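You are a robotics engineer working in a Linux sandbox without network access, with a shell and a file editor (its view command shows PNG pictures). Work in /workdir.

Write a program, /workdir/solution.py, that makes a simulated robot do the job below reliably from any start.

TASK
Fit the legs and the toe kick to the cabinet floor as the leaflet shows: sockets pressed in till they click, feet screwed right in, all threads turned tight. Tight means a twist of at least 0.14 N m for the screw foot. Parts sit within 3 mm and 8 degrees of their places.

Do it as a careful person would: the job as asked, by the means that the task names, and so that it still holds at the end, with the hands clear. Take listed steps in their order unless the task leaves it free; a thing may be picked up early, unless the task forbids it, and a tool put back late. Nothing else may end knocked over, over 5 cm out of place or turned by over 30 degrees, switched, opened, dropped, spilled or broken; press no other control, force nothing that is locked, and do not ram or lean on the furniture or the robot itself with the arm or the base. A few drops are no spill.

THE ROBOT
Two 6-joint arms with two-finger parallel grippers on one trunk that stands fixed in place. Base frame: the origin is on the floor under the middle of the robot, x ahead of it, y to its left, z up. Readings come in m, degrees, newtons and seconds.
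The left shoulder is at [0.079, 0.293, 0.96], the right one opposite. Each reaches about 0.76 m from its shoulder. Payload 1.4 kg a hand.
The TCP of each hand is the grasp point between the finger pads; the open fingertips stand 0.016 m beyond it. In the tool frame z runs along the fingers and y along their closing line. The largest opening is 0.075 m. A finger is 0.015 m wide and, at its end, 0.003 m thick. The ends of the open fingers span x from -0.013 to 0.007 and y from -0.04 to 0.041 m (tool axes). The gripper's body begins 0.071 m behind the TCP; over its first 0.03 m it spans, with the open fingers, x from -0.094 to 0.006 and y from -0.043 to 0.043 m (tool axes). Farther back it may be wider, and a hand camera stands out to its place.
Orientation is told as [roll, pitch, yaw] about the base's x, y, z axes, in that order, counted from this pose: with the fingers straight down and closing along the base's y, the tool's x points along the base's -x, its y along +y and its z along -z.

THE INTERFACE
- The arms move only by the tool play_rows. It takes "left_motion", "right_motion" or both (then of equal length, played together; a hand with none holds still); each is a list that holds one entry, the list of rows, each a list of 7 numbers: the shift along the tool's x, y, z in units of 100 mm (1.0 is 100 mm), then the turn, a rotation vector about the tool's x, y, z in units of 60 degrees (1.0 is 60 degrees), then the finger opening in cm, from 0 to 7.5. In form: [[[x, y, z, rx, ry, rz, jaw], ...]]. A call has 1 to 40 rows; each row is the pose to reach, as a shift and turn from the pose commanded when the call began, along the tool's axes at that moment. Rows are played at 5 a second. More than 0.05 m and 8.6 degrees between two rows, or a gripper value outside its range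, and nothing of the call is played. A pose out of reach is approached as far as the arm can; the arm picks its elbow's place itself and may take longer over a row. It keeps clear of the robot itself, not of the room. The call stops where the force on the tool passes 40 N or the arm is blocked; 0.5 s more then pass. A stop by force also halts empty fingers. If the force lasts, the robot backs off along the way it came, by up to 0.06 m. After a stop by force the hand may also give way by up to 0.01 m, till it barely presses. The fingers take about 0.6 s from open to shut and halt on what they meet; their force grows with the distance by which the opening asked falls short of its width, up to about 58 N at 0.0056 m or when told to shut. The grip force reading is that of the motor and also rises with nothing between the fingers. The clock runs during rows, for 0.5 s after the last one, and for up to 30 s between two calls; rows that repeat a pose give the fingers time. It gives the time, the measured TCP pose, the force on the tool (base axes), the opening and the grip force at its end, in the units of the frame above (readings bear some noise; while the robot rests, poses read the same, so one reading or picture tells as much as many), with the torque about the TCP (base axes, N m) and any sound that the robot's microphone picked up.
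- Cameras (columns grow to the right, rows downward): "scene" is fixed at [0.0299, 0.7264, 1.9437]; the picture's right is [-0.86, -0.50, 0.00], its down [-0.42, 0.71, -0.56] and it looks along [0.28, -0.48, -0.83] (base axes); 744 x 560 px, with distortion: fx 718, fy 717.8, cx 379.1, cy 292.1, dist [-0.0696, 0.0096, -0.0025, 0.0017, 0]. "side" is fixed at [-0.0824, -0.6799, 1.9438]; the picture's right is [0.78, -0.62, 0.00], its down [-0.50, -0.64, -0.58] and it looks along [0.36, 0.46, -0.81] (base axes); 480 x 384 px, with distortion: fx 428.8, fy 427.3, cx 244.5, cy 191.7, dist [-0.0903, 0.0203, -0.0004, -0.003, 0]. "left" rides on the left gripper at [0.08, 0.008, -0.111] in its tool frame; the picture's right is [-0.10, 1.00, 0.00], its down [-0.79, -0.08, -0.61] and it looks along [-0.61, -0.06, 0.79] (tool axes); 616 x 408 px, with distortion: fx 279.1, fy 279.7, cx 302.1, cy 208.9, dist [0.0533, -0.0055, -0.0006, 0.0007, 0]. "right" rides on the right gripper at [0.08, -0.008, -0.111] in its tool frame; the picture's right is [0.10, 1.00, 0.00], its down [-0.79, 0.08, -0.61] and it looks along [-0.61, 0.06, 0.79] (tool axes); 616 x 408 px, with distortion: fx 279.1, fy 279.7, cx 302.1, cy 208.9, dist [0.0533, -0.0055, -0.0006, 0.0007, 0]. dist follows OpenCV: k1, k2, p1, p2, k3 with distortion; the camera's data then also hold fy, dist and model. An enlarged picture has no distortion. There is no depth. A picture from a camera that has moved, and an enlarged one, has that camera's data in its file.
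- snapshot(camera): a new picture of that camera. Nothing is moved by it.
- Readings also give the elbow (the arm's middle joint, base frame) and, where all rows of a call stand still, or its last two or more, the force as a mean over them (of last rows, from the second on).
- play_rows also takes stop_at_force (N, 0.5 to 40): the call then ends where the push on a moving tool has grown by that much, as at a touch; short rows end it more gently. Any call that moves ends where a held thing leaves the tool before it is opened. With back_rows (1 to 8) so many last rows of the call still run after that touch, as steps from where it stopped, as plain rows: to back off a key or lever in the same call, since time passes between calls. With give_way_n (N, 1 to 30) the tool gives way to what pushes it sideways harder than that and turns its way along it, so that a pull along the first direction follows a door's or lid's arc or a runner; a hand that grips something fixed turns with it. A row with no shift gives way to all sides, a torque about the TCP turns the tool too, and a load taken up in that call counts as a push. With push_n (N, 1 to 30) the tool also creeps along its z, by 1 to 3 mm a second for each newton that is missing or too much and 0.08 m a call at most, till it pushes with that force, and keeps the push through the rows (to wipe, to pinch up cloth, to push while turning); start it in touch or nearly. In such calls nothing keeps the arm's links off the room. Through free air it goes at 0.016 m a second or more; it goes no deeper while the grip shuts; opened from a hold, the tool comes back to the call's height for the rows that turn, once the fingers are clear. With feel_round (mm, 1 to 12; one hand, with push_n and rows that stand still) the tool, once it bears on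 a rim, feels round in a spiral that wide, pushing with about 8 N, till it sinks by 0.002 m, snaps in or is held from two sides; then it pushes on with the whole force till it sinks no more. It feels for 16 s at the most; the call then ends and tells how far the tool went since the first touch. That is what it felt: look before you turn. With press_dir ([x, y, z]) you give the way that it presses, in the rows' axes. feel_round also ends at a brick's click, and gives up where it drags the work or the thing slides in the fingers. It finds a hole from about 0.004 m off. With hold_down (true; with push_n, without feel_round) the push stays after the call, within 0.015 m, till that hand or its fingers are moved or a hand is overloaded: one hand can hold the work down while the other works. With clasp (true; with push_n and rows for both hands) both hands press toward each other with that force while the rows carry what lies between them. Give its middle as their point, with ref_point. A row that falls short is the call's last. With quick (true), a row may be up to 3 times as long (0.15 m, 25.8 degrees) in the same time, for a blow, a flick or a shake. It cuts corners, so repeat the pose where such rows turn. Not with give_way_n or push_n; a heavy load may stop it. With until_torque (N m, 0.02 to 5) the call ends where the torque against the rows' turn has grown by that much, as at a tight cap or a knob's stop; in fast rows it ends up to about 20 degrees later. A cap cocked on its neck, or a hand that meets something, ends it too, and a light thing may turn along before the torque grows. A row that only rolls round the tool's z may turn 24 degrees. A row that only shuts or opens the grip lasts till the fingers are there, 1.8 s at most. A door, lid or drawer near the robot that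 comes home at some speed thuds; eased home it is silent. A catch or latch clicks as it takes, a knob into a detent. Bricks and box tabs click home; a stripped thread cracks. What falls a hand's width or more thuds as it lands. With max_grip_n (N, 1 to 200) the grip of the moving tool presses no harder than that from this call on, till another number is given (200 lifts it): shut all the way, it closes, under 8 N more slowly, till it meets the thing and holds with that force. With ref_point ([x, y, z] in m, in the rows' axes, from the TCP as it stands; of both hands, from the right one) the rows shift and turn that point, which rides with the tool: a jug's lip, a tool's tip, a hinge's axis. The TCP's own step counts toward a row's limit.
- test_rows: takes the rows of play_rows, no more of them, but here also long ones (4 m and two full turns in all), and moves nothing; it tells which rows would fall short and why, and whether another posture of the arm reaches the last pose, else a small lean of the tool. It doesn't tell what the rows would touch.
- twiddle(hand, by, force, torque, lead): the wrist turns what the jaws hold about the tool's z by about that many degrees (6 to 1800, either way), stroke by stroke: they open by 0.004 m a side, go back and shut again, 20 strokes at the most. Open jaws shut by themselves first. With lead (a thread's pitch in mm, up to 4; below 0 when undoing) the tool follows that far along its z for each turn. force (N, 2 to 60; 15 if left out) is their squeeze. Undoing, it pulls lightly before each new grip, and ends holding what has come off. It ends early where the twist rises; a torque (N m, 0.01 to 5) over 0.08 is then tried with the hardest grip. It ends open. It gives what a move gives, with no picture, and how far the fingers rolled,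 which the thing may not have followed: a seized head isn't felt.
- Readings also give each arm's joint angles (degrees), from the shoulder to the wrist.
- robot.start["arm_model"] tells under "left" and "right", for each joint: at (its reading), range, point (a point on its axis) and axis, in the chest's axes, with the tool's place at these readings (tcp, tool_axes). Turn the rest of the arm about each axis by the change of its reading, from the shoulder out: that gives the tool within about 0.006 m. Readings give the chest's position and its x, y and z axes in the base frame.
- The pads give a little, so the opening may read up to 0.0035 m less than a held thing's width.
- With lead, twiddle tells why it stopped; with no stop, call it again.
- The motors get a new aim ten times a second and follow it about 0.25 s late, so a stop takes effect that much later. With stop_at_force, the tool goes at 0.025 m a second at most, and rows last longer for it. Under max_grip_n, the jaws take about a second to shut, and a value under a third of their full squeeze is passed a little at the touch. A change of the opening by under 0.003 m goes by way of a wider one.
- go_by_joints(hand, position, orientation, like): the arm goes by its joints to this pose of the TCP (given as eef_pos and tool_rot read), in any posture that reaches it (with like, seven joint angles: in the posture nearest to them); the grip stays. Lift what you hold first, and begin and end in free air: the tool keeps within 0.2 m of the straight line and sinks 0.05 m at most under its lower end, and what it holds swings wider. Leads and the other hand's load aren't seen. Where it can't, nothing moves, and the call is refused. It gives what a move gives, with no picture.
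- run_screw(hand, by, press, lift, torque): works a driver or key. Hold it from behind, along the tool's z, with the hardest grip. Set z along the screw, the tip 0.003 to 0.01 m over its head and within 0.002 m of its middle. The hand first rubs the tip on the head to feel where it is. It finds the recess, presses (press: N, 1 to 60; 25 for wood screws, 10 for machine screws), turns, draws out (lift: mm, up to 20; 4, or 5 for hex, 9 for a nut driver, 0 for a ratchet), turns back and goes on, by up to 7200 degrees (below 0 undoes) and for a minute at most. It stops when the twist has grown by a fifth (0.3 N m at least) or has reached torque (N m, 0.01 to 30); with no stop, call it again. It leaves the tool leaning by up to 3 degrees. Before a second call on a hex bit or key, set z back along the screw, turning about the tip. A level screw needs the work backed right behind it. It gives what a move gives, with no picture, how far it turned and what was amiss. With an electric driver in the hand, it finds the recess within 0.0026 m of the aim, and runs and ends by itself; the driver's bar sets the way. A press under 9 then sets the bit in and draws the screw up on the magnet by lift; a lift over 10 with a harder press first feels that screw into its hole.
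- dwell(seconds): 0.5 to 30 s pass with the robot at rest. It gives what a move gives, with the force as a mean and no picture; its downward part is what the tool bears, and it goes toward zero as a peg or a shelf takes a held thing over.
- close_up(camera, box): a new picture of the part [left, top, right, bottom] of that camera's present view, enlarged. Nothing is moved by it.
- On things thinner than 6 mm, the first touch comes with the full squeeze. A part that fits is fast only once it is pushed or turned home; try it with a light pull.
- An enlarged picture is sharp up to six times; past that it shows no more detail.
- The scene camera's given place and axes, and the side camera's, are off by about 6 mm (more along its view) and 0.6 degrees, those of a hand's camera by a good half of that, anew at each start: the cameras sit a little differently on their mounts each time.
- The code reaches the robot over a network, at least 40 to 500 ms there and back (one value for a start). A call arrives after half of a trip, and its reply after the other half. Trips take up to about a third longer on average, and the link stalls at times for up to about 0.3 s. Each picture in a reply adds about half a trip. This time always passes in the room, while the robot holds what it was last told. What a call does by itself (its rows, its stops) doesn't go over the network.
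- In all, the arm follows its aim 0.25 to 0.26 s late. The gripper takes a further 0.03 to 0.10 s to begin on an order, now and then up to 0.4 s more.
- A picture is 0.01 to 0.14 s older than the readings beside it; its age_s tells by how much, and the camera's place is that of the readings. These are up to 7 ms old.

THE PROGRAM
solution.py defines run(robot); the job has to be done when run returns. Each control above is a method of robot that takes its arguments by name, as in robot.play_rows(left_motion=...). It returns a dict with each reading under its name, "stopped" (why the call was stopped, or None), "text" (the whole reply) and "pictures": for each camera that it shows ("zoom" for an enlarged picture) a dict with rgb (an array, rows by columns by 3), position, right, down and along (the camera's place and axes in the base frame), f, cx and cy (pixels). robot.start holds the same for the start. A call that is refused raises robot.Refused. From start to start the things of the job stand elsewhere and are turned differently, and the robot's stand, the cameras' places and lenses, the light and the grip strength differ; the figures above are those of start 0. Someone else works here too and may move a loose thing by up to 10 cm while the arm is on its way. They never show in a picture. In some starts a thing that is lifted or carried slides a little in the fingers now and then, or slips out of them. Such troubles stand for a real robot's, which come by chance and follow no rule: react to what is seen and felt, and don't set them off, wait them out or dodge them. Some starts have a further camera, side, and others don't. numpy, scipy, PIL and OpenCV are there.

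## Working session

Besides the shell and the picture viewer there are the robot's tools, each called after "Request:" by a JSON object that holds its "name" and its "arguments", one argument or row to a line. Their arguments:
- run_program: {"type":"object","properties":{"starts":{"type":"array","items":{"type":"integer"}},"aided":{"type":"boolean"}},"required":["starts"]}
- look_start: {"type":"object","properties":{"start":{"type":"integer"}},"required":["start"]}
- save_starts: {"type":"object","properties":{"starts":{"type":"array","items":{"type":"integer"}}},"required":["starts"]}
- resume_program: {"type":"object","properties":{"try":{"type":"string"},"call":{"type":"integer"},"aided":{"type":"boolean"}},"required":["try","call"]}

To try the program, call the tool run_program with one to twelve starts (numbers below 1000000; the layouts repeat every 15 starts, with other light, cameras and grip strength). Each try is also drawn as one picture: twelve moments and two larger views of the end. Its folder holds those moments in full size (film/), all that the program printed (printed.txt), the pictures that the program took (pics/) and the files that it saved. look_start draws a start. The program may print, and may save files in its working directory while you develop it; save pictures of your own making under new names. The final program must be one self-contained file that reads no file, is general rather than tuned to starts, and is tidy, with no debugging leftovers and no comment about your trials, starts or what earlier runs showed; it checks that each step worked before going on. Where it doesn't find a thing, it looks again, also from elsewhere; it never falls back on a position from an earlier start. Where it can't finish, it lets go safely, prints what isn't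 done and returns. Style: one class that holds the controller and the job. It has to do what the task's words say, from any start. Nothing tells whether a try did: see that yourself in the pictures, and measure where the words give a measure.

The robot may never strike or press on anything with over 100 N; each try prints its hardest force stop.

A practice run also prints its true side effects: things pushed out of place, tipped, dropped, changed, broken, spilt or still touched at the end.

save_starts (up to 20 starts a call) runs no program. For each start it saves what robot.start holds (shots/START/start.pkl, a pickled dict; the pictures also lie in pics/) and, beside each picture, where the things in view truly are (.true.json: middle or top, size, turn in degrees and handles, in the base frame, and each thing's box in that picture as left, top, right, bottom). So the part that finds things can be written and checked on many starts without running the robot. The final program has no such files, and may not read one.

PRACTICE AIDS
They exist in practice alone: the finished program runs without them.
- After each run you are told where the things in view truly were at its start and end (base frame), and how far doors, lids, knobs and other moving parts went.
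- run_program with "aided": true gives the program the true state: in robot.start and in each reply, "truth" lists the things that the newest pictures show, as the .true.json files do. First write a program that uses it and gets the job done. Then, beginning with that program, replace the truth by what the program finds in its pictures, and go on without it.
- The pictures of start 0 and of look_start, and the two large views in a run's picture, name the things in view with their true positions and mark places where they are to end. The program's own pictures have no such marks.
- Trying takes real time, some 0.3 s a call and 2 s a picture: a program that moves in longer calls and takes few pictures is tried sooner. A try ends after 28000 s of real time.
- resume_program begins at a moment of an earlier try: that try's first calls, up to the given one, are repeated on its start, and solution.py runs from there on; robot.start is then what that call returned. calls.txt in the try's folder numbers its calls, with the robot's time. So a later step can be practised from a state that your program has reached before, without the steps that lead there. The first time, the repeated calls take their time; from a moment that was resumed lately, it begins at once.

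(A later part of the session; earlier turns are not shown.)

```bash
cd /workdir && cat src/l_handle.py src/m_job.py
```

```text
    # -------------------------------------------------------------------------------------- taking and leaving

    def prospects(self, kind, tilted, fitting, without, reserved):
        """Where a part in the hand may go, with the cost from there on; and the cost onward from each grasp.

        It goes to an open leg if it is for fitting now, or to a free spot from which it is taken anew.
        """
        bodies, alike = self.bodies(*without), like_turns(kind)
        goals = np.array([level(*LEGS[leg], kind.seat) for leg in self.open_legs(kind.name)])
        goal_costs = 6.0 * (goals[:, 0, 3] < 0)
        direct = np.min([folded(kind, grasp_table(self.arms, kind, goal, bodies, kind.entry - kind.seat + HOVER)) + cost
                         for goal, cost in zip(goals, goal_costs)], 0) + blindness(grasps(kind.name)[0][0])
        reserved = [*reserved, *((leg, 85 * MM) for leg in LEGS), *(((KICK_READY[0, 3], y), 60 * MM) for y in (-0.04, 0.04))]
        rests, tables, risks = [], [], []
        for number, spot in enumerate(staging_spots(self.bodies(), self.grounds(), reserved)):
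            for tilt in kind.tilts[:2 if tilted and number < 7 else 1]:
                for yaw in YAWS[::2] if tilt else YAWS[:1]:
                    rest = level(*spot, yaw) @ resting(kind, tilt)
                    if distances(carry(shift(z=12 * MM) @ rest, kind.shape.corners), bodies).min() > 10 * MM:
                        table = grasp_table(self.arms, kind, rest, bodies)
                        for turn in range(1 if tilt and kind.name == "socket" else direct.shape[1]):
                            rests.append(rest @ spin(2, YAWS[turn]))
                            tables.append(folded(kind, np.roll(table, -turn, 1)))
                            risks.append(6.0 * (kind.name == "tube" and not tilt))
        if not rests:
            raise RuntimeError("there is no free spot on the bench")
        held, rest_costs = staging_costs(direct, np.array(tables), np.array(risks))
        if not fitting:
            goal_costs, rest_costs = goal_costs + np.inf, np.minimum(rest_costs, 10 * STAGING)
            held = (np.array(tables) + rest_costs[:, None, None, None, None]).min(0)
        goals, rests = ((np.array(poses)[:, None] @ alike).reshape(-1, 4, 4) for poses in (goals, rests))
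        return SimpleNamespace(held=np.tile(held, (1, len(alike), 1, 1)), goals=goals, rests=rests,
                               goal_costs=np.repeat(goal_costs, len(alike)), rest_costs=np.repeat(rest_costs, len(alike)))

    def rise_for(self, thing):
        """How far a thing has to be lifted to be free."""
        on_leg = np.linalg.norm(LEGS - thing.pose[:2, 3], axis=1).min() < 10 * MM
        return max(RISE, (thing.kind.entry + HOVER - thing.pose[2, 3]) * on_leg)

    def best_grasp(self, thing, prospects, without=(), near=None):
        """The best way to take a part; where an arm is given as near, one that differs little from how that stands."""
        kind, bodies = thing.kind, self.bodies(thing, *without)
        poses = grasps(kind.name)[0]
        table = grasp_table(self.arms, kind, thing.pose, bodies, self.rise_for(thing)) + prospects.held
        table += self.random.uniform(0, min(self.setbacks, 4), table.shape[:3] + (1,))
        for number, arm in enumerate(self.arms):
            if arm is near:
                table[number] += 1.5 * (3 - np.einsum("ij,...ij", self.pose(arm)[:3, :3], (thing.pose @ poses)[..., :3, :3])) * 4
            elif near or self.parked(arm):
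                table[number] += 5 if near else 1
        best = np.unravel_index(table.argmin(), table.shape)
        return SimpleNamespace(cost=table[best], arm=self.arms[best[0]], pose=poses[best[1:]], thing=thing, prospects=prospects)

    def plan(self, parts, fitting, without=(), reserved=()):
        """The best grasp of any of these parts of one kind, or None."""
        tilted = any(lean(part.pose) > 30 * DEG for part in parts)
        prospects = self.prospects(parts[0].kind, tilted, fitting, [*without, *parts[:len(parts) == 1]], reserved)
        best = min((self.best_grasp(part, prospects, without) for part in parts), key=lambda grasp: grasp.cost)
        return best if np.isfinite(best.cost) else None

    def look_closely(self, arm, thing):
        """Measures a resting thing anew with the camera of the hand that is over it."""
        corners = carry(thing.pose, thing.kind.shape.corners)
        view = self.photo(arm.name, corners, 0.3)
        fit = self.refit([view], thing, 4 * MM)
        if not fit or fit.score < LIKELY:
            fit = best_of((fit, self.refit([self.photo(arm.name, corners, 1.0)], thing, 10 * MM)))
        if not fit or fit.score < FOUND:
            self.doubts.append(middle_of(thing))
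            self.forget(thing)
            raise RuntimeError(f"the {thing.kind.name} isn't where it was seen")
        thing.pose = square_up(view, fit.pose, self.screens(thing)) if thing.kind.name == "tube" else fit.pose

    def go_over(self, grasp):
        grasp.arm.gap = min(grasp.thing.kind.width + SPARE, OPEN)
        self.travel(grasp.arm, joints_for(grasp.arm, shift(z=self.rise_for(grasp.thing)) @ grasp.thing.pose @ grasp.pose)[0])

    def fetch(self, grasp):
        """Goes to a part, looks at it, and takes it with the grasp that then seems best. Gives the arm, or None
        if the part turns out to lie so that no grasp serves."""
        thing = grasp.thing
        for _ in range(3):
            self.go_over(grasp)
            arm = grasp.arm
            self.look_closely(arm, thing)
            grasp = self.best_grasp(thing, grasp.prospects, near=arm)
            if np.isinf(grasp.cost):
                return None
            if grasp.arm is arm and np.linalg.norm(to_twist(inverse(self.pose(arm)) @ thing.pose @ grasp.pose)[3:]) < 25 * DEG:
                break
        self.go_over(grasp)
        self.close_on(grasp.arm, thing, thing.pose @ grasp.pose)
        self.move(grasp.arm, shift(z=self.rise_for(thing)) @ thing.pose @ grasp.pose, 0.4)
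        self.regard_load(grasp.arm)
        return grasp.arm

    def draw_nearer(self, nip):
        """Draws a part that no grasp reaches towards the arm, by the fingertips."""
        arm, part, how = nip.arm, nip.part, nip.how
        arm.gap, place = how.gap, middle_of(part)
        self.travel(arm, joints_for(arm, shift(z=NIP_RISE) @ nip.hand @ how.back)[0])
        self.look_closely(arm, part)
        hand = rigid(place=middle_of(part) - place) @ nip.hand
        for pose in (shift(z=0.0 if how.gap else 12 * MM) @ hand @ how.back, hand):
            self.trim(arm, 0.7)
            self.move(arm, pose, 0.15)
        self.settle(arm, 1 * MM)
        self.forget(part)
        self.surveyed = False
        self.set_gap(arm, 0, max_grip_n=10)
        for share in (0.1, 0.3, 0.6, 1):
            end = rigid(place=share * nip.way + how.lift * UP) @ hand
            self.move(arm, end, 0.15)
            self.trim(arm, 0.6)
        self.set_gap(arm, how.gap)
        end = end @ how.back if how.gap else rigid(place=14 * MM * UP - 22 * MM * unit(nip.way)) @ end
        self.move(arm, end, 0.15)
        self.move(arm, shift(z=RISE) @ end, 0.3)

    def close_on(self, arm, thing, hand):
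        """Brings the open hand down to a pose at a thing, and grips the thing; a little higher if the first grip is amiss."""
        gap = arm.gap
        self.trim(arm)
        self.move(arm, shift(z=0.7 * RISE) @ hand)
        self.trim(arm, 0.7)
        for higher in (0, 3 * MM):
            self.move(arm, shift(z=higher) @ hand, 0.35)
            if self.settle(arm, 1.5 * MM) > (12 if thing.kind.large else 7) * MM:
                raise RuntimeError(f"the hand didn't get down to the {thing.kind.name}")
            self.set_gap(arm, 0, max_grip_n=200)
            self.forget(thing)
            if -4.5 * MM < self.width(arm) - thing.kind.width < 2.5 * MM:
                grip = inverse(self.pose(arm)) @ thing.pose
                arm.load = SimpleNamespace(kind=thing.kind, grip=grip, width=self.width(arm), origin=thing.pose)
                return
            self.set_gap(arm, gap)
        raise RuntimeError(f"the fingers didn't close on the {thing.kind.name}")

    def holds(self, arm):
        return arm.load is not None and abs(self.width(arm) - arm.load.width) < 6 * MM

    def regard_load(self, arm, also=np.zeros((0, 3))):
        """Measures how a part sits in the hand, in a picture that also shows some points. Gives that picture."""
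        load = arm.load
        if not self.holds(arm):
            raise RuntimeError(f"the {load.kind.name} has left the hand")
        view = self.photo(arm.name, np.vstack([carry(self.load_pose(arm), load.kind.shape.corners), also]))
        best = None
        for scale in (1, 3):
            fit = fit_shape([view], load.kind.shape, self.load_pose(arm), held_spread(load, scale), self.screens(), 3 * scale)
            best = fit if fit and (not best or fit.score > best.score) else best
            if best and best.score > SURE:
                break
        if best and best.score < FOUND:
            raise RuntimeError(f"the {load.kind.name} isn't seen in the hand")
        if best:
            pose = square_up(view, best.pose, self.screens()) if load.kind.name == "tube" else best.pose
            load.grip = inverse(self.pose(arm)) @ pose
        return view

    def load_joints(self, arm, pose):
        """Joint angles that bring the load to a pose."""
        return joints_for(arm, pose @ inverse(arm.load.grip))[0]

    def bear(self, arm, pose, force):
        """Aims the load at a pose and bears down on it with a force."""
        order = self.load_joints(arm, pose) + self.leaning(arm, -UP * force, pose[:3, 3])
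        stopped = self.play(arm, np.array([(arm.aim + order) / 2, order, order]))
        if not self.holds(arm):
            raise RuntimeError(f"the {arm.load.kind.name} has left the hand")
        return stopped

    def release(self, arm, rise):
        """Eases off, opens the fingers and rises."""
        self.play(arm, arm.joints[None])
        hand, arm.load = true_pose(arm, arm.aim), None
        self.set_gap(arm, self.width(arm) + SPARE + 2 * MM)
        self.move(arm, shift(z=rise) @ hand, 0.5)

    def best_place(self, arm, poses, costs, rise):
        """The cost and the pose of the best of some places for the load."""
        usable = np.isfinite(costs)
        costs = costs[usable] + pose_costs(arm, poses[usable] @ inverse(arm.load.grip), arm.load.width + SPARE, self.bodies(), rise, 25 * DEG)
        return (costs.min(), poses[usable][costs.argmin()]) if len(costs) else (np.inf, None)

    def set_down(self, arm, prospects):
        """Sets the load down on the best free spot, or else where it came from."""
        cost, rest = self.best_place(arm, prospects.rests, np.minimum(prospects.rest_costs, 10 * STAGING), RISE)
        rest, kind = rest if np.isfinite(cost) else arm.load.origin, arm.load.kind
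        self.travel(arm, self.load_joints(arm, shift(z=RISE) @ rest))
        self.regard_load(arm)
        self.trim(arm)
        self.move(arm, shift(z=8 * MM) @ rest @ inverse(arm.load.grip), 0.4)
        self.trim(arm, 0.7)
        self.move(arm, shift(z=-1 * MM) @ rest @ inverse(arm.load.grip), 0.06)
        self.bear(arm, shift(z=-3 * MM) @ rest, 2)
        thing = SimpleNamespace(kind=kind, pose=shift(*(self.load_pose(arm) - rest)[:2, 3]) @ rest)
        self.loose.append(thing)
        self.release(arm, RISE)
        self.look_closely(arm, thing)

    # ------------------------------------------------------------------------------------------------ the legs

    def advance(self, name):
        """Brings one part of a kind to its leg, or does what has to come before that."""
        legs = LEGS[self.open_legs(name)]
        strays = [thing for thing in self.loose if thing.kind.name in LEG_PARTS
                  and np.linalg.norm(legs - middle_of(thing)[:2], axis=1).min() < 70 * MM]
        parts = strays[:1] or self.things(name)
        if not parts:
            self.doubts = []
            raise RuntimeError(f"no {name} is to be seen")
        fitting = parts[0].kind.name == name
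        grasp = self.plan(parts, fitting) or self.make_way(parts, legs, fitting)
        for kick in self.things("toe kick"):
            if grasp and apart(kick.pose, KICK_READY) > 35 * MM and grazes(grasp, (KICK, kick.pose)):
                return self.stand_kick(kick)
        arm = grasp and self.fetch(grasp)
        if arm:
            self.deliver(arm, grasp.prospects)

    def nip_for(self, parts, without=(), only_far=True):
        """The best way to draw one of some parts nearer, or None; as a rule only of those that no hand can grasp."""
        if only_far:
            parts = [part for part in parts if np.isinf(grasp_table(self.arms, part.kind, part.pose, self.bodies(part, *without)).min())]
        nips_found = [best_nip(self.arms, part, self.bodies(part, *without)) for part in parts]
        return min(filter(None, nips_found), key=lambda nip: nip.cost, default=None)

    def make_way(self, parts, legs, fitting):
        """Where none of some parts can be brought to its place: draws one nearer, or stands the toe kick elsewhere, or
        gives the grasp with which to take another part out of the way."""
        places = np.vstack([[middle_of(part) for part in parts], np.c_[legs, [FLOOR_TOP] * len(legs)]])
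        others = [thing for thing in self.loose if thing.kind.name != "holder" and all(thing is not part for part in parts)
                  and apart(thing.pose, KICK_READY) > 20 * MM]
        others = sorted(others, key=lambda thing: distances(places, [(thing.kind.shape, thing.pose)], 0.3).min())[:4]
        nip = self.nip_for(parts)
        options = [(nip.cost, None)] if nip else []
        for group in [[other] for other in others] + [others] * (len(others) > 1):
            way = self.plan(parts, fitting, group) or self.nip_for(parts, group)
            options += [(way.cost + 50 * len(group) ** 2 * (len(group) > 1) + STAGING * (1 + 2 * other.kind.large), other)
                        for other in group if way]
        for _, other in sorted(options, key=lambda option: option[0]):
            if other is None:
                return self.draw_nearer(nip)
            if other.kind.large:
                return self.stand_kick(other)
            grasp = self.plan([other], False, reserved=[(middle_of(part), 0.17) for part in parts])
            if grasp:
                return grasp
        nip = self.nip_for(parts, only_far=False)
        if nip:
            return self.draw_nearer(nip)
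        for part in parts:
            self.doubts.append(middle_of(part))
            self.forget(part)
        raise RuntimeError(f"no {parts[0].kind.name} can be brought to its place")

    def deliver(self, arm, prospects):
        """Fits the part in the hand where it can go straight to a leg; else sets it down."""
        kind = arm.load.kind
        for _ in range(2):
            cost, goal = self.best_place(arm, prospects.goals, prospects.goal_costs, kind.entry - kind.seat + HOVER)
            cost += blindness(inverse(arm.load.grip))
            if np.isinf(cost) or cost > self.best_place(arm, prospects.rests, prospects.rest_costs, RISE)[0] + 4:
                break
            leg = int(np.linalg.norm(LEGS - goal[:2, 3], axis=1).argmin())
            entry = self.take_aim(arm, leg, shift(z=kind.entry - kind.seat) @ goal)
            if entry is not None and self.feel_in(arm, entry):
                return self.leave_on_leg(arm, leg)
            self.move(arm, shift(z=kind.entry + HOVER - self.load_pose(arm)[2, 3]) @ true_pose(arm, arm.aim), 0.4)
        self.set_down(arm, prospects)

    def take_aim(self, arm, leg, entry):
        """Brings a part over its leg and sees both in one picture. Gives the pose in which it should enter, or None
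        if it has slid in the fingers so far that the hand can't bring it there."""
        kind = arm.load.kind
        support = self.fitted.get(({"tube": "socket", "clip": "tube", "foot": "tube"}.get(kind.name), leg))
        shape, pose = (support.kind.shape, support.pose) if support else (LEG_HOLES, shift(*LEGS[leg]))
        self.travel(arm, self.load_joints(arm, shift(z=HOVER) @ entry))
        view = self.regard_load(arm, carry(pose, shape.corners))
        spread = np.r_[np.array([2.5, 2.5, 0.2]) * MM, np.array([1, 1, 0] if kind.entry > 0.1 else [0.1, 0.1, 0.5]) * DEG + 1e-4]
        fit = fit_shape([view], shape, pose, spread, [(kind.shape, self.load_pose(arm)), *self.screens(support)])
        if fit and fit.score < FOUND:
            self.forget(support)
            raise RuntimeError("the leg isn't where it was seen")
        if fit:
            entry = shift(*(carry(fit.pose, [(0, 0, kind.entry - pose[2, 3])])[0] - entry[:3, 3])[:2]) @ entry
        cost = pose_costs(arm, (shift(z=kind.seat - kind.entry) @ entry @ inverse(arm.load.grip))[None], arm.load.width,
                          self.bodies(), kind.entry - kind.seat, 25 * DEG)
        self.trim(arm)
        return entry if np.isfinite(cost[0]) else None

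    def tap(self, arm, pose, force):
        """Lowers the load onto a pose and bears on it lightly. Tells where it got to from there."""
        path = np.array([self.load_joints(arm, shift(z=height * MM) @ pose) for height in (10, 10, 7, 4, 1.5, -2, -5)])
        stopped = self.play(arm, path[:4])
        self.trim(arm, 0.6)
        stopped = stopped or self.play(arm, path[4:] + np.outer((0, 0.5, 1), self.leaning(arm, -UP * force, pose[:3, 3])))
        if not self.holds(arm) or (stopped and "reach" not in stopped):
            raise RuntimeError(f"the {arm.load.kind.name} was stopped over its leg: {stopped}")
        return self.load_pose(arm)[:3, 3] - pose[:3, 3]

    def feel_in(self, arm, entry):
        """Taps wherever the opening most likely is, until the part sinks in and goes home. Tells whether it did.

        A foot sinks in so little that the height of the rim is felt first, by a tap well beside the opening.
        """
        kind, sight = arm.load.kind, entry[:3, 3] - self.camera_pose(arm.name)[:3, 3]
        doubt = (np.eye(2) + 0.7 * np.outer(sight[:2], sight[:2]) / sight[2] ** 2) * MM ** 2
        offsets = np.moveaxis(np.mgrid[-32:33, -32:33], 0, -1) * 0.25 * MM
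        squares = (offsets @ np.linalg.inv(doubt) * offsets).sum(-1)
        belief, heights, drift = np.exp(-squares / 2) + 0.03 * np.exp(-squares / 12), [], np.zeros(2)
        self.clicked = False
        for number in range(6 if kind.name == "tube" else 15):
            aim = offsets.reshape(-1, 2)[ndimage.gaussian_filter(belief, 3.2).argmax()]
            rim = np.clip(np.median(heights) + 1 * MM, -2 * MM, 4 * MM) if heights else 0.0
            known = np.median([-0.7 * MM, *heights])
            if kind.name == "foot":
                aim = aim if number else 9 * MM * unit(self.pose(arm)[:2, 1])
                known = max(np.median(heights), -1.5 * MM if number > 2 else -np.inf) if number else -2.3 * MM
            reached = self.tap(arm, shift(*aim - drift, rim) @ entry, 5 if kind.name == "socket" else 3) + (*aim - drift, rim)
            if kind.name == "foot" and reached[2] < -11 * MM:
                raise RuntimeError("the foot didn't meet its tube")
            if reached[2] < known - kind.dip and (kind.name == "foot" or self.push_home(arm, shift(*reached[:2]) @ entry)):
                return True
            heights.append(reached[2])
            drift = np.clip(drift + 0.4 * (reached[:2] - aim), -3 * MM, 3 * MM)
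            belief *= 1 - 0.9 / (1 + np.exp((np.linalg.norm(offsets - reached[:2], axis=-1) - 1 * MM) / (0.2 * MM)))
        return False

    def push_home(self, arm, entry):
        """Presses a socket in until it clicks, or slides another part down as far as it goes. Tells whether it got there."""
        kind = arm.load.kind
        if kind.name == "socket":
            for force in (8, 14, 19, 24, 29, 32):
                stopped = self.bear(arm, shift(z=-6 * MM) @ entry, force)
                if self.clicked or stopped or (force > 12 and self.load_pose(arm)[2, 3] > kind.entry - 2 * MM):
                    break
            for force in (12, 2) * (not self.clicked):
                self.bear(arm, entry, force)
            return self.clicked or self.load_pose(arm)[2, 3] < kind.seat + 1 * MM
        seat = shift(z=kind.seat - kind.entry) @ entry
        if kind.name == "clip":
            seat = level(*(self.fitted["tube", int(np.linalg.norm(LEGS - seat[:2, 3], axis=1).argmin())].pose[:2, 3] + seat[:2, 3]) / 2, kind.seat)
        for force, turn in ((3, 0), (4, 4), (4, -4), (6, 8), (6, -8), (9, 0)):
            height = np.inf
            while self.load_pose(arm)[2, 3] < height - 3 * MM:
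                height = self.load_pose(arm)[2, 3]
                share = (kind.entry - max(height - (6 if turn else 12) * MM, kind.seat - 2 * MM)) / (kind.entry - kind.seat)
                self.bear(arm, blend(entry, seat, share) @ spin(2, turn * DEG), force)
                if self.load_pose(arm)[2, 3] < kind.seat + 2.5 * MM:
                    return True
        return False

    def leave_on_leg(self, arm, leg):
        """Lets go of a part on its leg, a clip with its tab turned exactly to the front, and checks how it sits.
        For a socket its click has told that."""
        kind = arm.load.kind
        if kind.name == "socket":
            self.fitted["socket", leg] = SimpleNamespace(kind=kind, pose=level(*LEGS[leg], kind.seat))
            return self.release(arm, kind.entry - kind.seat + HOVER)
        for _ in range(3 * (kind.name == "clip")):
            self.play(arm, arm.joints[None])
            self.regard_load(arm)
            here = self.load_pose(arm)
            if abs(heading(here)) < 0.8 * DEG:
                break
            self.play(arm, self.load_joints(arm, here @ spin(2, -heading(here)))[None])
        part = SimpleNamespace(kind=kind, pose=level(*self.load_pose(arm)[:2, 3], kind.seat, heading(self.load_pose(arm))))
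        self.release(arm, kind.entry - kind.seat + HOVER)
        view = self.photo(arm.name, carry(part.pose, kind.shape.corners), 0.3)
        fit = fit_shape([view], kind.shape, part.pose, np.r_[np.array([1.5, 1.5, 3]) * MM, np.array([1, 1, 3]) * DEG], self.screens())
        if not fit or fit.score < FOUND:
            raise RuntimeError(f"the {kind.name} isn't seen on its leg")
        part.pose = fit.pose
        if kind.name == "clip":
            self.park(arm)
            seen = self.see_clip(part)
            part.pose = seen if abs(heading(seen)) > 3 * CLIP_SLACK else part.pose
        self.note_on_leg(part, leg, 5 * MM)

    def see_clip(self, clip):
        """The pose of a clip on its leg as the fixed cameras show it; as it was if they don't."""
        views = [self.photo(name, carry(clip.pose, CLIP.corners), 0.5) for name in self.stands]
        fit = fit_shape(views, CLIP, clip.pose, np.r_[1 * MM, 1 * MM, 0.1 * MM, 1e-3, 1e-3, 3 * DEG], self.screens(clip))
        return fit.pose if fit and fit.score > FOUND else clip.pose

    def screw_arc(self, foot):
        """The arm that can turn a foot farthest in one stroke, its grasp, the middle and the angle of the stroke, and
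        the turn at which the hand comes and goes."""
        kind, choices = foot.kind, []
        for arm, pitch in itertools.product(self.arms, np.arange(0, 56, 5) * DEG):
            grasp = grasp_poses(kind.grip * UP, 0, pitch, BACKS[0] * np.sin(pitch))
            base = carry(arm.stand, [arm.links.base])[0]
            yaws = np.arctan2(*(foot.pose[:2, 3] - base[:2])[::-1]) + np.arange(115, -116, -5) * DEG
            poses = rigid(about(2, yaws), (*foot.pose[:2, 3], FOOT_HOME)) @ grasp
            turning, leaving = (np.isfinite(pose_costs(arm, poses, OPEN, self.bodies(foot), height - FOOT_HOME, margin=(6 * MM, room)))
                                for height, room in ((kind.seat, 5 * DEG), (OVER_FOOT, 2 * DEG)))
            for run in ndimage.find_objects(ndimage.label(turning)[0]):
                stroke, middle = min(np.ptp(yaws[run]), np.pi), yaws[run].mean()
                merit = stroke * (1 - 0.6 * pitch) - 2 * (len(arm.sightings) < 5)
                if stroke > 17 * DEG and leaving[run].any():
                    choices.append(SimpleNamespace(arm=arm, grasp=grasp, middle=middle, stroke=stroke, merit=merit,
                                                   door=min(middle - yaws[run][leaving[run]], key=abs)))
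        if not choices:
            raise RuntimeError("no hand can turn the foot")
        return max(choices, key=lambda choice: choice.merit)

    def arc_joints(self, arc, turns, heights):
        """Joint angles for the hand at a foot, turned clockwise from the middle of its stroke, with the foot at some heights."""
        places = np.r_[arc.axis, 0] + np.multiply.outer(heights, UP)
        return joints_for(arc.arm, rigid(about(2, arc.middle - np.asarray(turns)), places) @ arc.grasp)[0]

    def screw(self, leg):
        """Screws a foot in with a light grip by as much as the pictures show to be left, then tightens it with a hard one."""
        foot = self.fitted["foot", leg]
        arc = self.screw_arc(foot)
        arm, arc.axis, arc.arm.gap, tight, stalled = arc.arm, foot.pose[:2, 3], OPEN, False, False
        self.travel(arm, self.arc_joints(arc, arc.door, OVER_FOOT))
        for _ in range(10):
            height = self.see_foot(arm, foot)
            if not hasattr(foot, "home"):
                foot.home = np.clip(height - foot.kind.seat, -3 * MM, 3 * MM) + FOOT_HOME
            left = (height - foot.home) / THREAD_PITCH * 2 * np.pi
            if tight and height < foot.home + 2.5 * MM:
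                return self.tight.add(leg)
            arc.axis = (foot.pose[:2, 3] + LEGS[leg]) / 2
            self.trim(arm)
            self.follow(arm, self.arc_joints(arc, arc.door, height + np.array([20, 8, 0]) * MM))
            self.trim(arm, 0.5)
            if left > 50 * DEG and not tight and not stalled:
                height, stalled = self.spin_foot(arc, height, left)
            else:
                tight, stalled = self.tighten(arc, height), False
                foot.home -= 0.6 * MM * (not tight)
            self.follow(arm, self.arc_joints(arc, arc.door, np.linspace(height, OVER_FOOT, 4)))
        raise RuntimeError("the foot doesn't come right in and tight")

    def see_foot(self, arm, foot):
        """Measures a foot on its tube, and tells the height of its lower end."""
        view = self.photo(arm.name, carry(foot.pose, FOOT.corners), 0.5)
        spread = np.r_[np.array([3, 3, 3]) * MM, 1.5 * DEG, 1.5 * DEG, 1e-4]
        fits = [fit_shape([view], FOOT, level(*foot.pose[:2, 3], z), spread, self.screens(foot), 2)
                for z in np.linspace(FOOT_HOME, foot.kind.seat, 3)]
        fit = best_of(fits)
        if not fit or fit.score < FOUND:
            self.forget(foot)
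            raise RuntimeError("the foot isn't seen on its tube")
        foot.pose = level(*carry(fit.pose, [foot.kind.grip * UP])[0, :2], fit.pose[2, 3])
        return fit.pose[2, 3]

    def swing(self, arc, start, end, heights):
        """Turns the hand about the foot's axis."""
        count = 2 + int(abs(end - start) / (14 * DEG))
        self.follow(arc.arm, self.arc_joints(arc, np.linspace(start, end, count), np.linspace(*heights, count)), quick=True)

    def grip_foot(self, arm, force):
        self.set_gap(arm, 0, max_grip_n=force)
        if abs(self.width(arm) - KINDS["foot"].width) > 5 * MM:
            raise RuntimeError("the fingers didn't close on the foot")

    def open_hand(self, arm):
        self.play(arm, arm.joints[None])
        self.set_gap(arm, OPEN)

    def spin_foot(self, arc, height, angle):
        """Turns a foot in by an angle, stroke by stroke, with a grip that slips at the stop. Tells how high it
        should be then, and whether it has met the stop."""
        strokes = int(np.ceil(angle / arc.stroke))
        arm, half, now = arc.arm, angle / strokes / 2, arc.door
        for _ in range(strokes):
            self.swing(arc, now, -half, (height, height))
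            self.grip_foot(arm, 14)
            lower = height - THREAD_PITCH * half / np.pi
            self.swing(arc, -half, half, (height - 1 * MM, lower - 1 * MM))
            now, height, stalled = half, lower, self.reading[f"{arm.name}_torque"][2] > 0.2
            self.open_hand(arm)
            if stalled:
                break
        self.swing(arc, now, arc.door, (height, height))
        return height, stalled

    def tighten(self, arc, height):
        """Twists a foot with the hardest grip, a little farther each time. Tells whether it stood the twist."""
        arm, tight = arc.arm, False
        turns = np.arange(-1, 1, 3 * DEG / min(arc.stroke / 2, 35 * DEG)) * min(arc.stroke / 2, 35 * DEG)
        self.swing(arc, arc.door, turns[0], (height, height))
        self.grip_foot(arm, 200)
        for turn in turns[1:]:
            self.follow(arm, self.arc_joints(arc, [turn], height - 1 * MM))
            tight = self.reading[f"{arm.name}_torque"][2] > TIGHT
            if tight:
                break
        self.open_hand(arm)
        self.swing(arc, turn, arc.door, (height, height))
        return tight
```

```bash
cd /workdir && cat src/n_kick.py src/z_run.py; cat tools/mock.py
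```

```text
    # -------------------------------------------------------------------------------------------- the toe kick

    def room_shift(self):
        """The shift of the floor that best lets the toe kick stand on it clear of the robot's slab; None if none is needed.
        Nothing may be in the floor's way but a holder, which gives way a little."""
        ready = carry(KICK_READY, KICK.edges[::2, :3])
        if distances(ready, [self.slab()]).min() > 6 * MM:
            return None
        ways = lattice((-100, 100), (-100, 100), (0, 0), 4)[:, :3]
        costs = np.linalg.norm(ways, axis=1) + 4 * np.maximum(12 * MM - distances(ready + ways[:, None], [self.slab()]).min(1), 0)
        beside = [(thing.kind.shape, thing.pose) for thing in self.loose if not self.on_floor(thing)]
        for shape, pose in beside + [body for body in self.fixtures.values() if body[0] is not BENCH]:
            points = carry(pose, shape.edges[::3, :3]) * (1, 1, 0)
            outside = np.maximum(np.subtract((FLOOR_X[0], FLOOR_Y[0]), points[:, :2] - ways[:, None, :2]),
                                 np.subtract(points[:, :2] - ways[:, None, :2], (FLOOR_X[1], FLOOR_Y[1])))
            pushed = np.maximum(2 * MM - outside.max(2).min(1), 0)
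            costs += np.where(pushed > 35 * MM * (shape is HOLDER), 1 + pushed, pushed)
        way = ways[costs.argmin()]
        return way if np.linalg.norm(way) > 5 * MM else None

    def drag_floor(self, way):
        """Draws the floor some way over the bench by the foremost socket that a hand can take along, best with a pad
        behind it, and presses that socket down again."""
        self.drags += 1
        legs, poses = np.argsort(-LEGS @ way[:2]), grasps("socket")[0]
        tables = []
        for rank, socket in enumerate(self.fitted["socket", leg] for leg in legs):
            table = sum(grasp_table(self.arms, socket.kind, pose @ socket.pose, self.bodies(socket)) for pose in (np.eye(4), shift(*way)))
            tables.append(table + 30 * rank - 20 * np.abs((socket.pose @ poses)[..., :3, 1] @ unit(way)))
        if np.isinf(tables).all():
            raise RuntimeError("no socket can be reached to shift the floor")
        rank, number, *best = np.unravel_index(np.argmin(tables), np.shape(tables))
        arm, socket = self.arms[number], self.fitted["socket", legs[rank]]
        arm.gap, hand = socket.kind.width + SPARE, socket.pose @ poses[tuple(best)]
        self.travel(arm, joints_for(arm, shift(z=RISE) @ hand)[0])
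        self.close_on(arm, socket, hand)
        arm.load = None
        self.surveyed, hand, trail = False, self.pose(arm), arm.trail
        for share in np.minimum(np.linspace(0.1, 1.6, 11), 1):
            self.move(arm, shift(*share * way) @ hand, 0.15)
            left = np.linalg.norm(way) - (self.pose(arm) - hand)[:3, 3] @ unit(way)
            if left < 2 * MM or np.linalg.norm(self.reading[f"{arm.name}_force"][:2]) > DRAG_FORCE:
                break
            self.trim(arm, 0.7)
        arm.trail = trail
        self.play(arm, arm.joints[None])
        end = self.pose(arm) @ inverse(hand) @ socket.pose
        self.refer_to(level(*end[:2, 3], socket.kind.seat, heading(end)) @ inverse(socket.pose))
        self.play(arm, arm.joints + np.outer((0.3, 0.6, 1, 1), self.leaning(arm, -UP * CLICK_FORCE, socket.pose[:3, 3])))
        self.release(arm, RISE)

    def kick_grasp(self, kick, goal):
        """The arm and the grasp, at the middle of the toe kick's upper edge, that best take it to a goal. To reach it
        the hand may lean across it; it rights itself in the fingers. Gives the leaning grasp and the righted one."""
        side, pitch, tilt = np.array(list(itertools.product((-90, 90), range(-20, 41, 5), range(0, 46, 3)))).T * DEG
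        edge, upright = shift(-kick.kind.width / 2, 0, kick.kind.grip), grasp_poses(np.zeros(3), side, pitch, BACKS[0])
        leaning, righted = edge @ spin(1, -tilt) @ upright, edge @ upright
        costs = np.array([pose_costs(arm, kick.pose @ leaning, KICK_GAP, self.bodies(kick), askew=45 * DEG)
                          + pose_costs(arm, goal @ righted, KICK_GAP, self.bodies(kick)) + (tilt / (8 * DEG)) ** 2 + 3 * pitch ** 2
                          for arm in self.arms])
        costs += self.random.uniform(0, min(self.setbacks, 3), costs.shape)
        number, best = np.unravel_index(costs.argmin(), costs.shape)
        if np.isinf(costs.min()):
            raise RuntimeError("the toe kick can't be reached")
        return self.arms[number], leaning[best], righted[best]

    def see_kick(self, guess, spreads, screens):
        """The fit of the toe kick near a pose in the fixed cameras; None where they show too little of that place."""
        views = [self.photo(name, carry(guess, KICK.corners), 0.08) for name in self.stands]
        fit = best_of(fit_shape(views, KICK, guess, spread, screens, 6) for spread in spreads)
        return fit if fit and shows_enough(fit, KINDS["toe kick"]) else None

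    def see_standing(self, kick):
        """Measures the standing toe kick anew. Tells whether it was seen."""
        height = max(ground_height(middle_of(kick)[None], self.grounds()[:1])[0], STAND_TOP)
        kick.pose = level(*kick.pose[:2, 3], height, heading(kick.pose))
        spreads = [resting_spread(kick.pose, size * MM, 0.2 * MM, 1.2 * DEG, 0, 0.15 * DEG) for size in (2.5, 7)]
        fit = self.see_kick(kick.pose, spreads, [*self.grounds(), *self.screens(kick)])
        if fit and fit.score > FOUND:
            kick.pose = fit.pose
        return fit and fit.score > FOUND

    def regard_kick(self, arm):
        """Measures how the toe kick hangs in the hand, whose own camera sees it only edge on."""
        if not self.holds(arm):
            raise RuntimeError("the toe kick has left the hand")
        for _ in range(2):
            guess = self.load_pose(arm)
            fit = self.see_kick(guess, [held_spread(arm.load, scale) for scale in (1, 3)], self.screens())
            if fit and fit.score > FOUND:
                arm.load.grip = inverse(self.pose(arm)) @ fit.pose
            if not fit or fit.score > SURE or apart(fit.pose, guess) < 2 * MM:
                return

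    def take_kick(self, kick, goal):
        """Takes the toe kick and lifts it free. Gives the arm."""
        arm, leaning, righted = self.kick_grasp(kick, goal)
        arm.gap = KICK_GAP
        self.travel(arm, joints_for(arm, shift(z=RISE) @ kick.pose @ leaning)[0])
        self.see_standing(kick)
        spread = np.r_[4 * MM, 0.3 * MM, 0.2 * MM, 0.05 * DEG, 0.2 * DEG, 1 * DEG]
        fit = fit_shape([self.photo(arm.name)], KICK, kick.pose, spread, self.screens(kick))
        if not fit or fit.score < FOUND:
            raise RuntimeError("the toe kick isn't where it was seen")
        kick.pose, hand = fit.pose, fit.pose @ leaning
        self.close_on(arm, kick, hand)
        arm.load.grip = inverse(righted @ from_twist(to_twist(inverse(arm.load.grip @ leaning)) * (1, 0, 1, 0, 1, 0)))
        arm.trail = arm.trail + self.leaning(arm, UP * KICK_WEIGHT, hand[:3, 3])
        self.move(arm, shift(z=RISE) @ hand, 0.25)
        self.regard_kick(arm)
        return arm

    def put_kick(self, arm):
        """Stands the toe kick in the hand on the floor, in front of the legs."""
        self.travel(arm, self.load_joints(arm, shift(z=35 * MM) @ KICK_READY))
        self.trim(arm)
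        self.regard_kick(arm)
        self.move(arm, shift(z=12 * MM) @ KICK_READY @ inverse(arm.load.grip), 0.2)
        self.settle(arm, 1.5 * MM)
        self.move(arm, shift(z=-1 * MM) @ KICK_READY @ inverse(arm.load.grip), 0.06)
        self.bear(arm, shift(z=-2 * MM) @ KICK_READY, KICK_WEIGHT)
        self.leave_kick(arm)

    def leave_kick(self, arm):
        """Lets go of the toe kick where it stands on the floor."""
        here = self.load_pose(arm)
        kick = SimpleNamespace(kind=arm.load.kind, pose=level(*here[:2, 3], FLOOR_TOP, heading(here)))
        self.loose.append(kick)
        arm.trail = arm.trail - self.leaning(arm, UP * KICK_WEIGHT, self.pose(arm)[:3, 3])
        self.release(arm, RISE + 10 * MM)
        self.park(arm)
        if not self.see_standing(kick):
            raise RuntimeError("the toe kick isn't seen standing")

    def stand_kick(self, kick):
        self.put_kick(self.take_kick(kick, KICK_READY))

    def see_tabs(self):
        """Where the middle between the clips' tabs is."""
        clips = [self.fitted["clip", leg] for leg in FRONT_LEGS]
        for clip in clips:
            clip.pose = self.see_clip(clip)
        if max(abs(heading(clip.pose)) for clip in clips) > 5 * CLIP_SLACK:
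            raise RuntimeError("a clip is turned aside under its foot")
        return np.mean([carry(clip.pose, [(-37.1 * MM, 0, 0)])[0] for clip in clips], 0)

    def hang_kick(self):
        """Does the next thing towards having the toe kick on the tabs, or sees that it is there."""
        for arm in self.arms:
            self.park(arm)
        self.follow_floor()
        kick = next(iter(self.things("toe kick")), None)
        if not kick:
            raise RuntimeError("the toe kick isn't to be seen standing")
        if apart(kick.pose, KICK_READY) > 35 * MM:
            return self.stand_kick(kick)
        seen, channels = self.see_standing(kick), np.array([(0, 0.12, 0), (0, -0.12, 0)])
        misses = np.abs(carry(kick.pose, channels) - carry(KICK_HOME, channels))
        self.kick_hung = seen and misses[:, 0].max() < 3.2 * MM and misses[:, 1].max() < (1.8 + 0.2 * self.hangings) * MM
        if not self.kick_hung:
            home = shift(*self.see_tabs()[:2], FLOOR_TOP)
            arm = self.take_kick(kick, KICK_HOME)
            self.feel_onto_tabs(arm, home)
            self.centre_kick(arm)
            self.hangings += 1
            self.leave_kick(arm)

    def feel_onto_tabs(self, arm, home):
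        """Tries wherever the channels most likely meet the tabs, until the toe kick slides down."""
        offsets = np.arange(-20, 21) * 0.4 * MM
        belief, drift = np.exp(-(offsets / MM) ** 2 / 3) + 0.05 * np.exp(-(offsets / MM) ** 2 / 24), 0.0
        for number in range(9):
            aim = offsets[ndimage.gaussian_filter1d(belief, 3).argmax()]
            over = shift(y=aim - drift, z=KICK_LIFT) @ home
            self.move(arm, shift(x=-15 * MM, z=15 * MM) @ over @ inverse(arm.load.grip), 0.3)
            if number:
                self.regard_kick(arm)
            stuck = self.slide_kick(arm, over)
            if stuck is None:
                return
            reached = stuck[1, 3] - home[1, 3]
            drift = np.clip(drift + 0.5 * (reached - aim), -3 * MM, 3 * MM)
            belief *= 1 - 0.7 / (1 + np.exp((np.abs(offsets - reached) - 1.5 * MM) / (0.3 * MM)))
        raise RuntimeError("the toe kick doesn't go down on the tabs")

    def slide_kick(self, arm, over):
        """Leans the toe kick's back lightly against the tabs and lowers it to the floor. Where it sticks, it is lifted
        again, and that pose is given."""
        for back, share in ((9 * MM, 0.8), (3 * MM, 0.6)):
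            self.move(arm, shift(x=-back, z=back) @ over @ inverse(arm.load.grip), 0.12)
            self.trim(arm, share)
        push, down = self.leaning(arm, np.array([1.5, 0, 0]), over[:3, 3]), self.leaning(arm, -UP * 2, self.pose(arm)[:3, 3])
        self.follow(arm, self.load_joints(arm, over) + np.outer((0.3, 0.6, 1), push))
        start = over
        for drop, least in ((17 * MM, 11 * MM), (KICK_LIFT + 3 * MM, KICK_LIFT - 5 * MM)):
            end = shift(z=-drop) @ over
            self.follow(arm, self.load_joints(arm, blend(start, end, np.linspace(0.15, 1, 7))) + push + down)
            start, here = end, self.load_pose(arm)
            if here[2, 3] > over[2, 3] - least:
                self.follow(arm, self.load_joints(arm, blend(here, shift(z=5 * MM) @ over, np.linspace(0, 1, 5))))
                return here
        return None

    def centre_kick(self, arm):
        """Shifts the hung toe kick along its length, the clips turning with it, until it is flush with the floor's sides."""
        self.play(arm, arm.joints[None])
        for _ in range(6):
            kick = SimpleNamespace(kind=arm.load.kind, pose=self.load_pose(arm))
            if self.see_standing(kick):
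                arm.load.grip = inverse(self.pose(arm)) @ kick.pose
            if abs(kick.pose[1, 3]) < 0.8 * MM:
                return
            self.move(arm, shift(y=np.clip(-kick.pose[1, 3], -2.5 * MM, 2.5 * MM)) @ true_pose(arm, arm.aim), 0.1)

    # ------------------------------------------------------------------------------------------------- the job

    def clear_view(self, middle):
        self.choose_parks(middle)
        for arm in self.arms:
            self.park(arm)
            self.renew_order(arm)

    def prepare(self):
        """Finds the floor and the leaflet, and learns the arms' errors."""
        if not self.framed:
            self.clear_view((0.42, 0, 0))
            self.find_floor()
        self.clear_view((0, 0, 0))
        if "leaflet" not in self.fixtures:
            self.find_leaflet()
        self.follow_floor()
        for arm in self.arms:
            if len(arm.sightings) < 5:
                self.calibrate(arm)
                self.park(arm, blind=True)
                if self.follow_floor() > 3 * MM:
                    arm.sightings = []
                if len(arm.sightings) < 5 and self.setbacks < 4:
                    raise RuntimeError(f"the {arm.name} arm's errors couldn't be measured")
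        self.ready = True

    def let_go(self, arm):
        """After a setback: sets down what the hand still holds, or just opens it, and rises clear."""
        if self.holds(arm) and not hasattr(arm.load, "troubled"):
            arm.load.troubled, kind = True, arm.load.kind
            height = 60 * MM if kind.large else kind.entry + HOVER
            self.move(arm, shift(z=max(height - self.load_pose(arm)[2, 3], 5 * MM)) @ self.pose(arm), 0.3)
            if kind.large:
                self.put_kick(arm)
            else:
                self.set_down(arm, self.prospects(kind, True, False, (), ()))
        arm.load = None
        if self.pose(arm)[2, 3] < 0.17:
            arm.trail = np.zeros(6)
            self.play(arm, arm.joints[None])
            self.set_gap(arm, arm.gap or self.width(arm) + SPARE)
            self.follow(arm, self.rows_along(arm, way_up(arm, arm.aim, 0.18 - self.pose(arm)[2, 3], 0), 0.5))

    def still_to_do(self):
        steps = [f"{len(self.open_legs(name))} x {name}" for name in LEG_PARTS if self.open_legs(name)]
        steps += [f"{len(LEGS) - len(self.tight)} x screwing a foot tight"] * (len(self.tight) < len(LEGS))
        return steps + ["the toe kick"] * (not self.kick_hung)

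    def next_step(self):
        """Does the next thing in the leaflet's order."""
        slack = [leg for name, leg in self.fitted if name == "foot" and leg not in self.tight]
        names = [name for name in LEG_PARTS if self.open_legs(name)]
        way = self.room_shift() if names[:1] == ["tube"] and self.drags < 4 else None
        if way is not None:
            self.drag_floor(way)
        elif slack:
            self.screw(slack[0])
        elif names:
            self.advance(names[0])
        else:
            self.hang_kick()

    def work(self):
        """Works through the job; after each setback it lets go, looks at everything anew and goes on from there."""
        steps = 0
        while self.still_to_do() and self.setbacks <= MOST_SETBACKS and steps < MOST_STEPS:
            try:
                if self.surveyed:
                    steps += 1
                    self.next_step()
                else:
                    for arm in self.arms:
                        self.let_go(arm)
                    if not self.ready:
                        self.prepare()
                    self.survey()
                    self.surveyed = True
            except (RuntimeError, ValueError, self.robot.Refused) as trouble:
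                self.setbacks, self.surveyed = self.setbacks + 1, False
                print(f"Setback: {trouble}.")
        for arm in self.arms:
            for step in (self.let_go, self.let_go, self.park):
                try:
                    step(arm)
                except (RuntimeError, ValueError, self.robot.Refused) as trouble:
                    print(f"While clearing the {arm.name} hand: {trouble}.")
        print(f"Not done: {', '.join(self.still_to_do())}." if self.still_to_do() else "The legs and the toe kick are fitted.")


def run(robot):
    CabinetFitter(robot).work()
"""Runs the planner through a layout with perfect sight and touch.  mock.py N [J4 zero deg] [leaflet x]"""
import sys,time,os,traceback; sys.path.insert(0,'/workdir/tools')
from world import *
import lib
class Refused(Exception): pass
def perfect(views,shape,guess,spread,screens=(),starts=4): return SimpleNamespace(pose=guess.copy(),score=0.9,count=999,merit=0.9)
lib.fit_shape=perfect; lib.square_up=lambda view,pose,screens: pose
class Mock(CabinetFitter):
    def __init__(s,n,dx=None,leaf=0.29,verbose=False):
        start=pickle.load(open(f'/workdir/shots/{n}/start.pkl','rb')); super().__init__(SimpleNamespace(start=start,Refused=Refused))
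        s.reading=dict(start); s.reading['stopped']=None; s.cmd={h:s.read_pose(h) for h in HANDS}; s.n=n; s.leaf=leaf; s.dx=dx; s.next_width=0; s.verbose=verbose
        s.calls=s.pics=0; s.trace=[]; s.turned=0; s.worst=(1,None); s.truth=None; s.where=''
    def call(s,control,**a):
        s.calls+=1; s.reading['time_s']+=0.8
        for arm in s.arms:
            h=arm.name
            if control=='go_by_joints' and a['hand']==h:
                s.cmd[h]=rigid(Rotation.from_euler('xyz',a['orientation'],degrees=True).as_matrix()@FINGERS_DOWN,a['position'])
            elif f'{h}_motion' in a:
                rows=np.array(a[f'{h}_motion'][0]); s.reading['time_s']+=0.2*len(rows)
                P=s.cmd[h]@from_twist(np.c_[rows[:,:3]/10,rows[:,3:6]*60*DEG]); st=to_twist(inverse(np.vstack([[s.cmd[h]],P[:-1]]))@P); k=3 if a.get('quick') else 1
                assert np.linalg.norm(st[:,:3],axis=1).max()<0.05*k and np.linalg.norm(st[:,3:],axis=1).max()<8.6*DEG*k and 0<=rows[:,6].min() and rows[:,6].max()<=7.5,(st,rows)
                s.cmd[h]=P[-1]; s.reading[f'{h}_finger_gap']=max(rows[-1,6]/100,s.next_width*(rows[-1,6]==0))
                q,stretch=backward(arm.links,P); room=min((q-arm.links.limits[:,0]).min(),(arm.links.limits[:,1]-q).min())
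                if room<-1*DEG or stretch.min()<-0.001: s.note('LIMIT %s %.0f %.0f'%(s.where,room/DEG,stretch.min()*1000))
                own=own_clearance(arm,q,hand_balls(arm,s.width(arm))).min()
                if own<0: s.note('SELF %s %.0f'%(s.where,own*1000))
                if arm.load: 
                    own=own_clearance(arm,q,load_balls(arm.load)).min()
                    if own<0: s.note('LOADSELF %s %.0f'%(s.where,own*1000))
                if s.truth:
                    c=clearance(arm,q,hand_balls(arm,max(s.width(arm),0)),s.bodies(*s.ignore)).min()
                    if c<-0.001 and s.where not in('bear',): s.note('HIT %s %.0f'%(s.where,c*1000))
            s.reading[f'{h}_eef_pos']=s.cmd[h][:3,3]; s.reading[f'{h}_tool_rot']=Rotation.from_matrix(s.cmd[h][:3,:3]@FINGERS_DOWN).as_euler('xyz',degrees=True)
            s.note_joints(arm,backward(arm.links,s.read_pose(h))[0])
    ignore=()
    def note(s,t):
        if not s.trace or s.trace[-1].split()[:2]!=t.split()[:2]:
            s.trace.append(t)
            if s.verbose: print('  %.0f cpu %.0f'%(s.reading['time_s'],time.process_time()),t,flush=True)
    def leaning(s,*a,**k): return np.zeros(6)
    def photo(s,name,points=None,margin=0.15):
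        s.pics+=1; s.reading['time_s']+=0.4; return SimpleNamespace(pose=s.camera_pose(name),name=name)
    def find_floor(s):
        fn=f'/workdir/tools/found{s.n}.pkl'
        if os.path.exists(fn):
            F=pickle.load(open(fn,'rb')); s.things0=[SimpleNamespace(kind=KINDS[k],pose=P) for k,P in F['things']]
            for arm,old in zip(s.arms,F['arms']):
                arm.stand=old.stand
        else:
            f,s.things0=world(s.n)
            for arm,old in zip(s.arms,f.arms): arm.stand=old.stand
        if os.environ.get('SH'):
            B=inverse(level(*np.array(eval(os.environ['SH']))*(MM,MM,0,DEG)))
            for arm in s.arms: arm.stand=B@arm.stand
            for t in s.things0: t.pose=B@t.pose
            s.B=B
        if s.dx is not None:
            for arm in s.arms: arm.errors[3]=s.dx*DEG
        s.stands={k:s.arms[0].stand@shift(z=BENCH_HEIGHT)@v for k,v in s.stands.items()}; s.framed=True
    def find_leaflet(s): s.fixtures['leaflet']=(LEAFLET_ROOM,getattr(s,'B',np.eye(4))@shift(s.leaf))
    def sight_holes(s,arm): s.photo(arm.name); arm.sightings.append(0)
    def follow_floor(s): return 0.0
    def see_kick(s,guess,*a): return perfect(0,0,guess,0)
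    def check_open_legs(s,views): pass
    def spot_things(s,views):
        if not s.truth: s.truth=True; s.loose=s.things0
        return []
    def draw_nearer(s,nip):
        s.next_width=nip.part.kind.width if nip.how.gap>0.07 else 0.014*(nip.part.kind.name=='foot'); s.ignore=(nip.part,); s.where='nip'
        s.note('NIP%s%s(%.0f,%.0f)p%.0f way(%.0f,%.0f) c%.0f'%(nip.arm.name[0].upper(),nip.part.kind.name,*(middle_of(nip.part)[:2]*1000),180-lean(nip.hand)/DEG,*nip.way[:2]*1000,nip.cost))
        i=np.abs(nip.how.hands-nip.hand).sum((1,2)).argmin(); T=nip.how.turns[i%len(nip.how.turns)]; s.note('skew%.0f'%(heading(T)/DEG)) if len(nip.how.turns)>1 else 0
        super().draw_nearer(nip); nip.part.pose=rigid(place=nip.way)@T@nip.part.pose; s.loose.append(nip.part); s.ignore=(); s.where=''
    def drag_floor(s,way):
        s.note('DRAG %s'%(way*1000).round()); s.reading['left_force']=s.reading['right_force']=[0,0,0]; super().drag_floor(way)
    def close_on(s,arm,thing,hand):
        s.next_width=thing.kind.width; s.ignore=(thing,); s.where='close'
        z=-hand[:3,2]; s.note('%s%s(%.0f,%.0f)p%.0f'%(arm.name[0].upper(),thing.kind.name,*(middle_of(thing)[:2]*1000),np.arccos(z[2])/DEG))
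        super().close_on(arm,thing,hand); s.ignore=(); s.where=''
    def set_down(s,arm,prospects):
        super().set_down(arm,prospects); s.note('down(%.0f,%.0f)t%.0f'%(*(middle_of(s.loose[-1])[:2]*1000),lean(s.loose[-1].pose)/DEG))
    def release(s,arm,rise):
        s.ignore=tuple(s.loose[-1:]); s.where='release'; super().release(arm,rise); s.ignore=(); s.where=''
    def bear(s,*a): s.where='bear'; super().bear(*a); s.where=''
    def feel_in(s,arm,entry):
        s.reading['time_s']+=14; s.move(arm,shift(z=arm.load.kind.seat-arm.load.kind.entry)@entry@inverse(arm.load.grip))
        s.note('leg%d p%.0f'%(np.linalg.norm(LEGS-entry[:2,3],axis=1).argmin(),np.arccos(-s.pose(arm)[2,2])/DEG)); return True
    def screw(s,leg):
        foot=s.fitted['foot',leg]; arc=s.screw_arc(foot); s.ignore=(foot,); s.where='screw'
        s.note('screw%s %.0f p%.0f'%(arc.arm.name[0].upper(),arc.stroke/DEG,180-lean(arc.grasp)/DEG)); super().screw(leg); s.ignore=(); s.where=''
    def see_foot(s,arm,foot): s.photo(arm.name); return foot.pose[2,3]
    def grip_foot(s,arm,force): s.next_width=0.054; super().grip_foot(arm,force); s.reading[arm.name+'_torque']=[0,0,0.5*(force>99)]
    def spin_foot(s,arc,h,a): s.ignore[0].pose[2,3]=super().spin_foot(arc,h,a)[0]; return s.ignore[0].pose[2,3],False
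if __name__=='__main__':
    dx=None if len(sys.argv)<3 or sys.argv[2]=='own' else float(sys.argv[2]); leaf=float(sys.argv[3]) if len(sys.argv)>3 else 0.29
    lib.MOST_SETBACKS=3
    for n in map(int,sys.argv[1].split(',')):
        t=time.process_time(); m=Mock(n,dx,leaf,verbose=',' not in sys.argv[1])
        try: m.work()
        except Exception: traceback.print_exc()
        print('==',n,'sim %.0f cpu %.0f calls %d pics %d'%(m.reading['time_s'],time.process_time()-t,m.calls,m.pics),' '.join(m.trace) if not m.verbose else '',flush=True)
```

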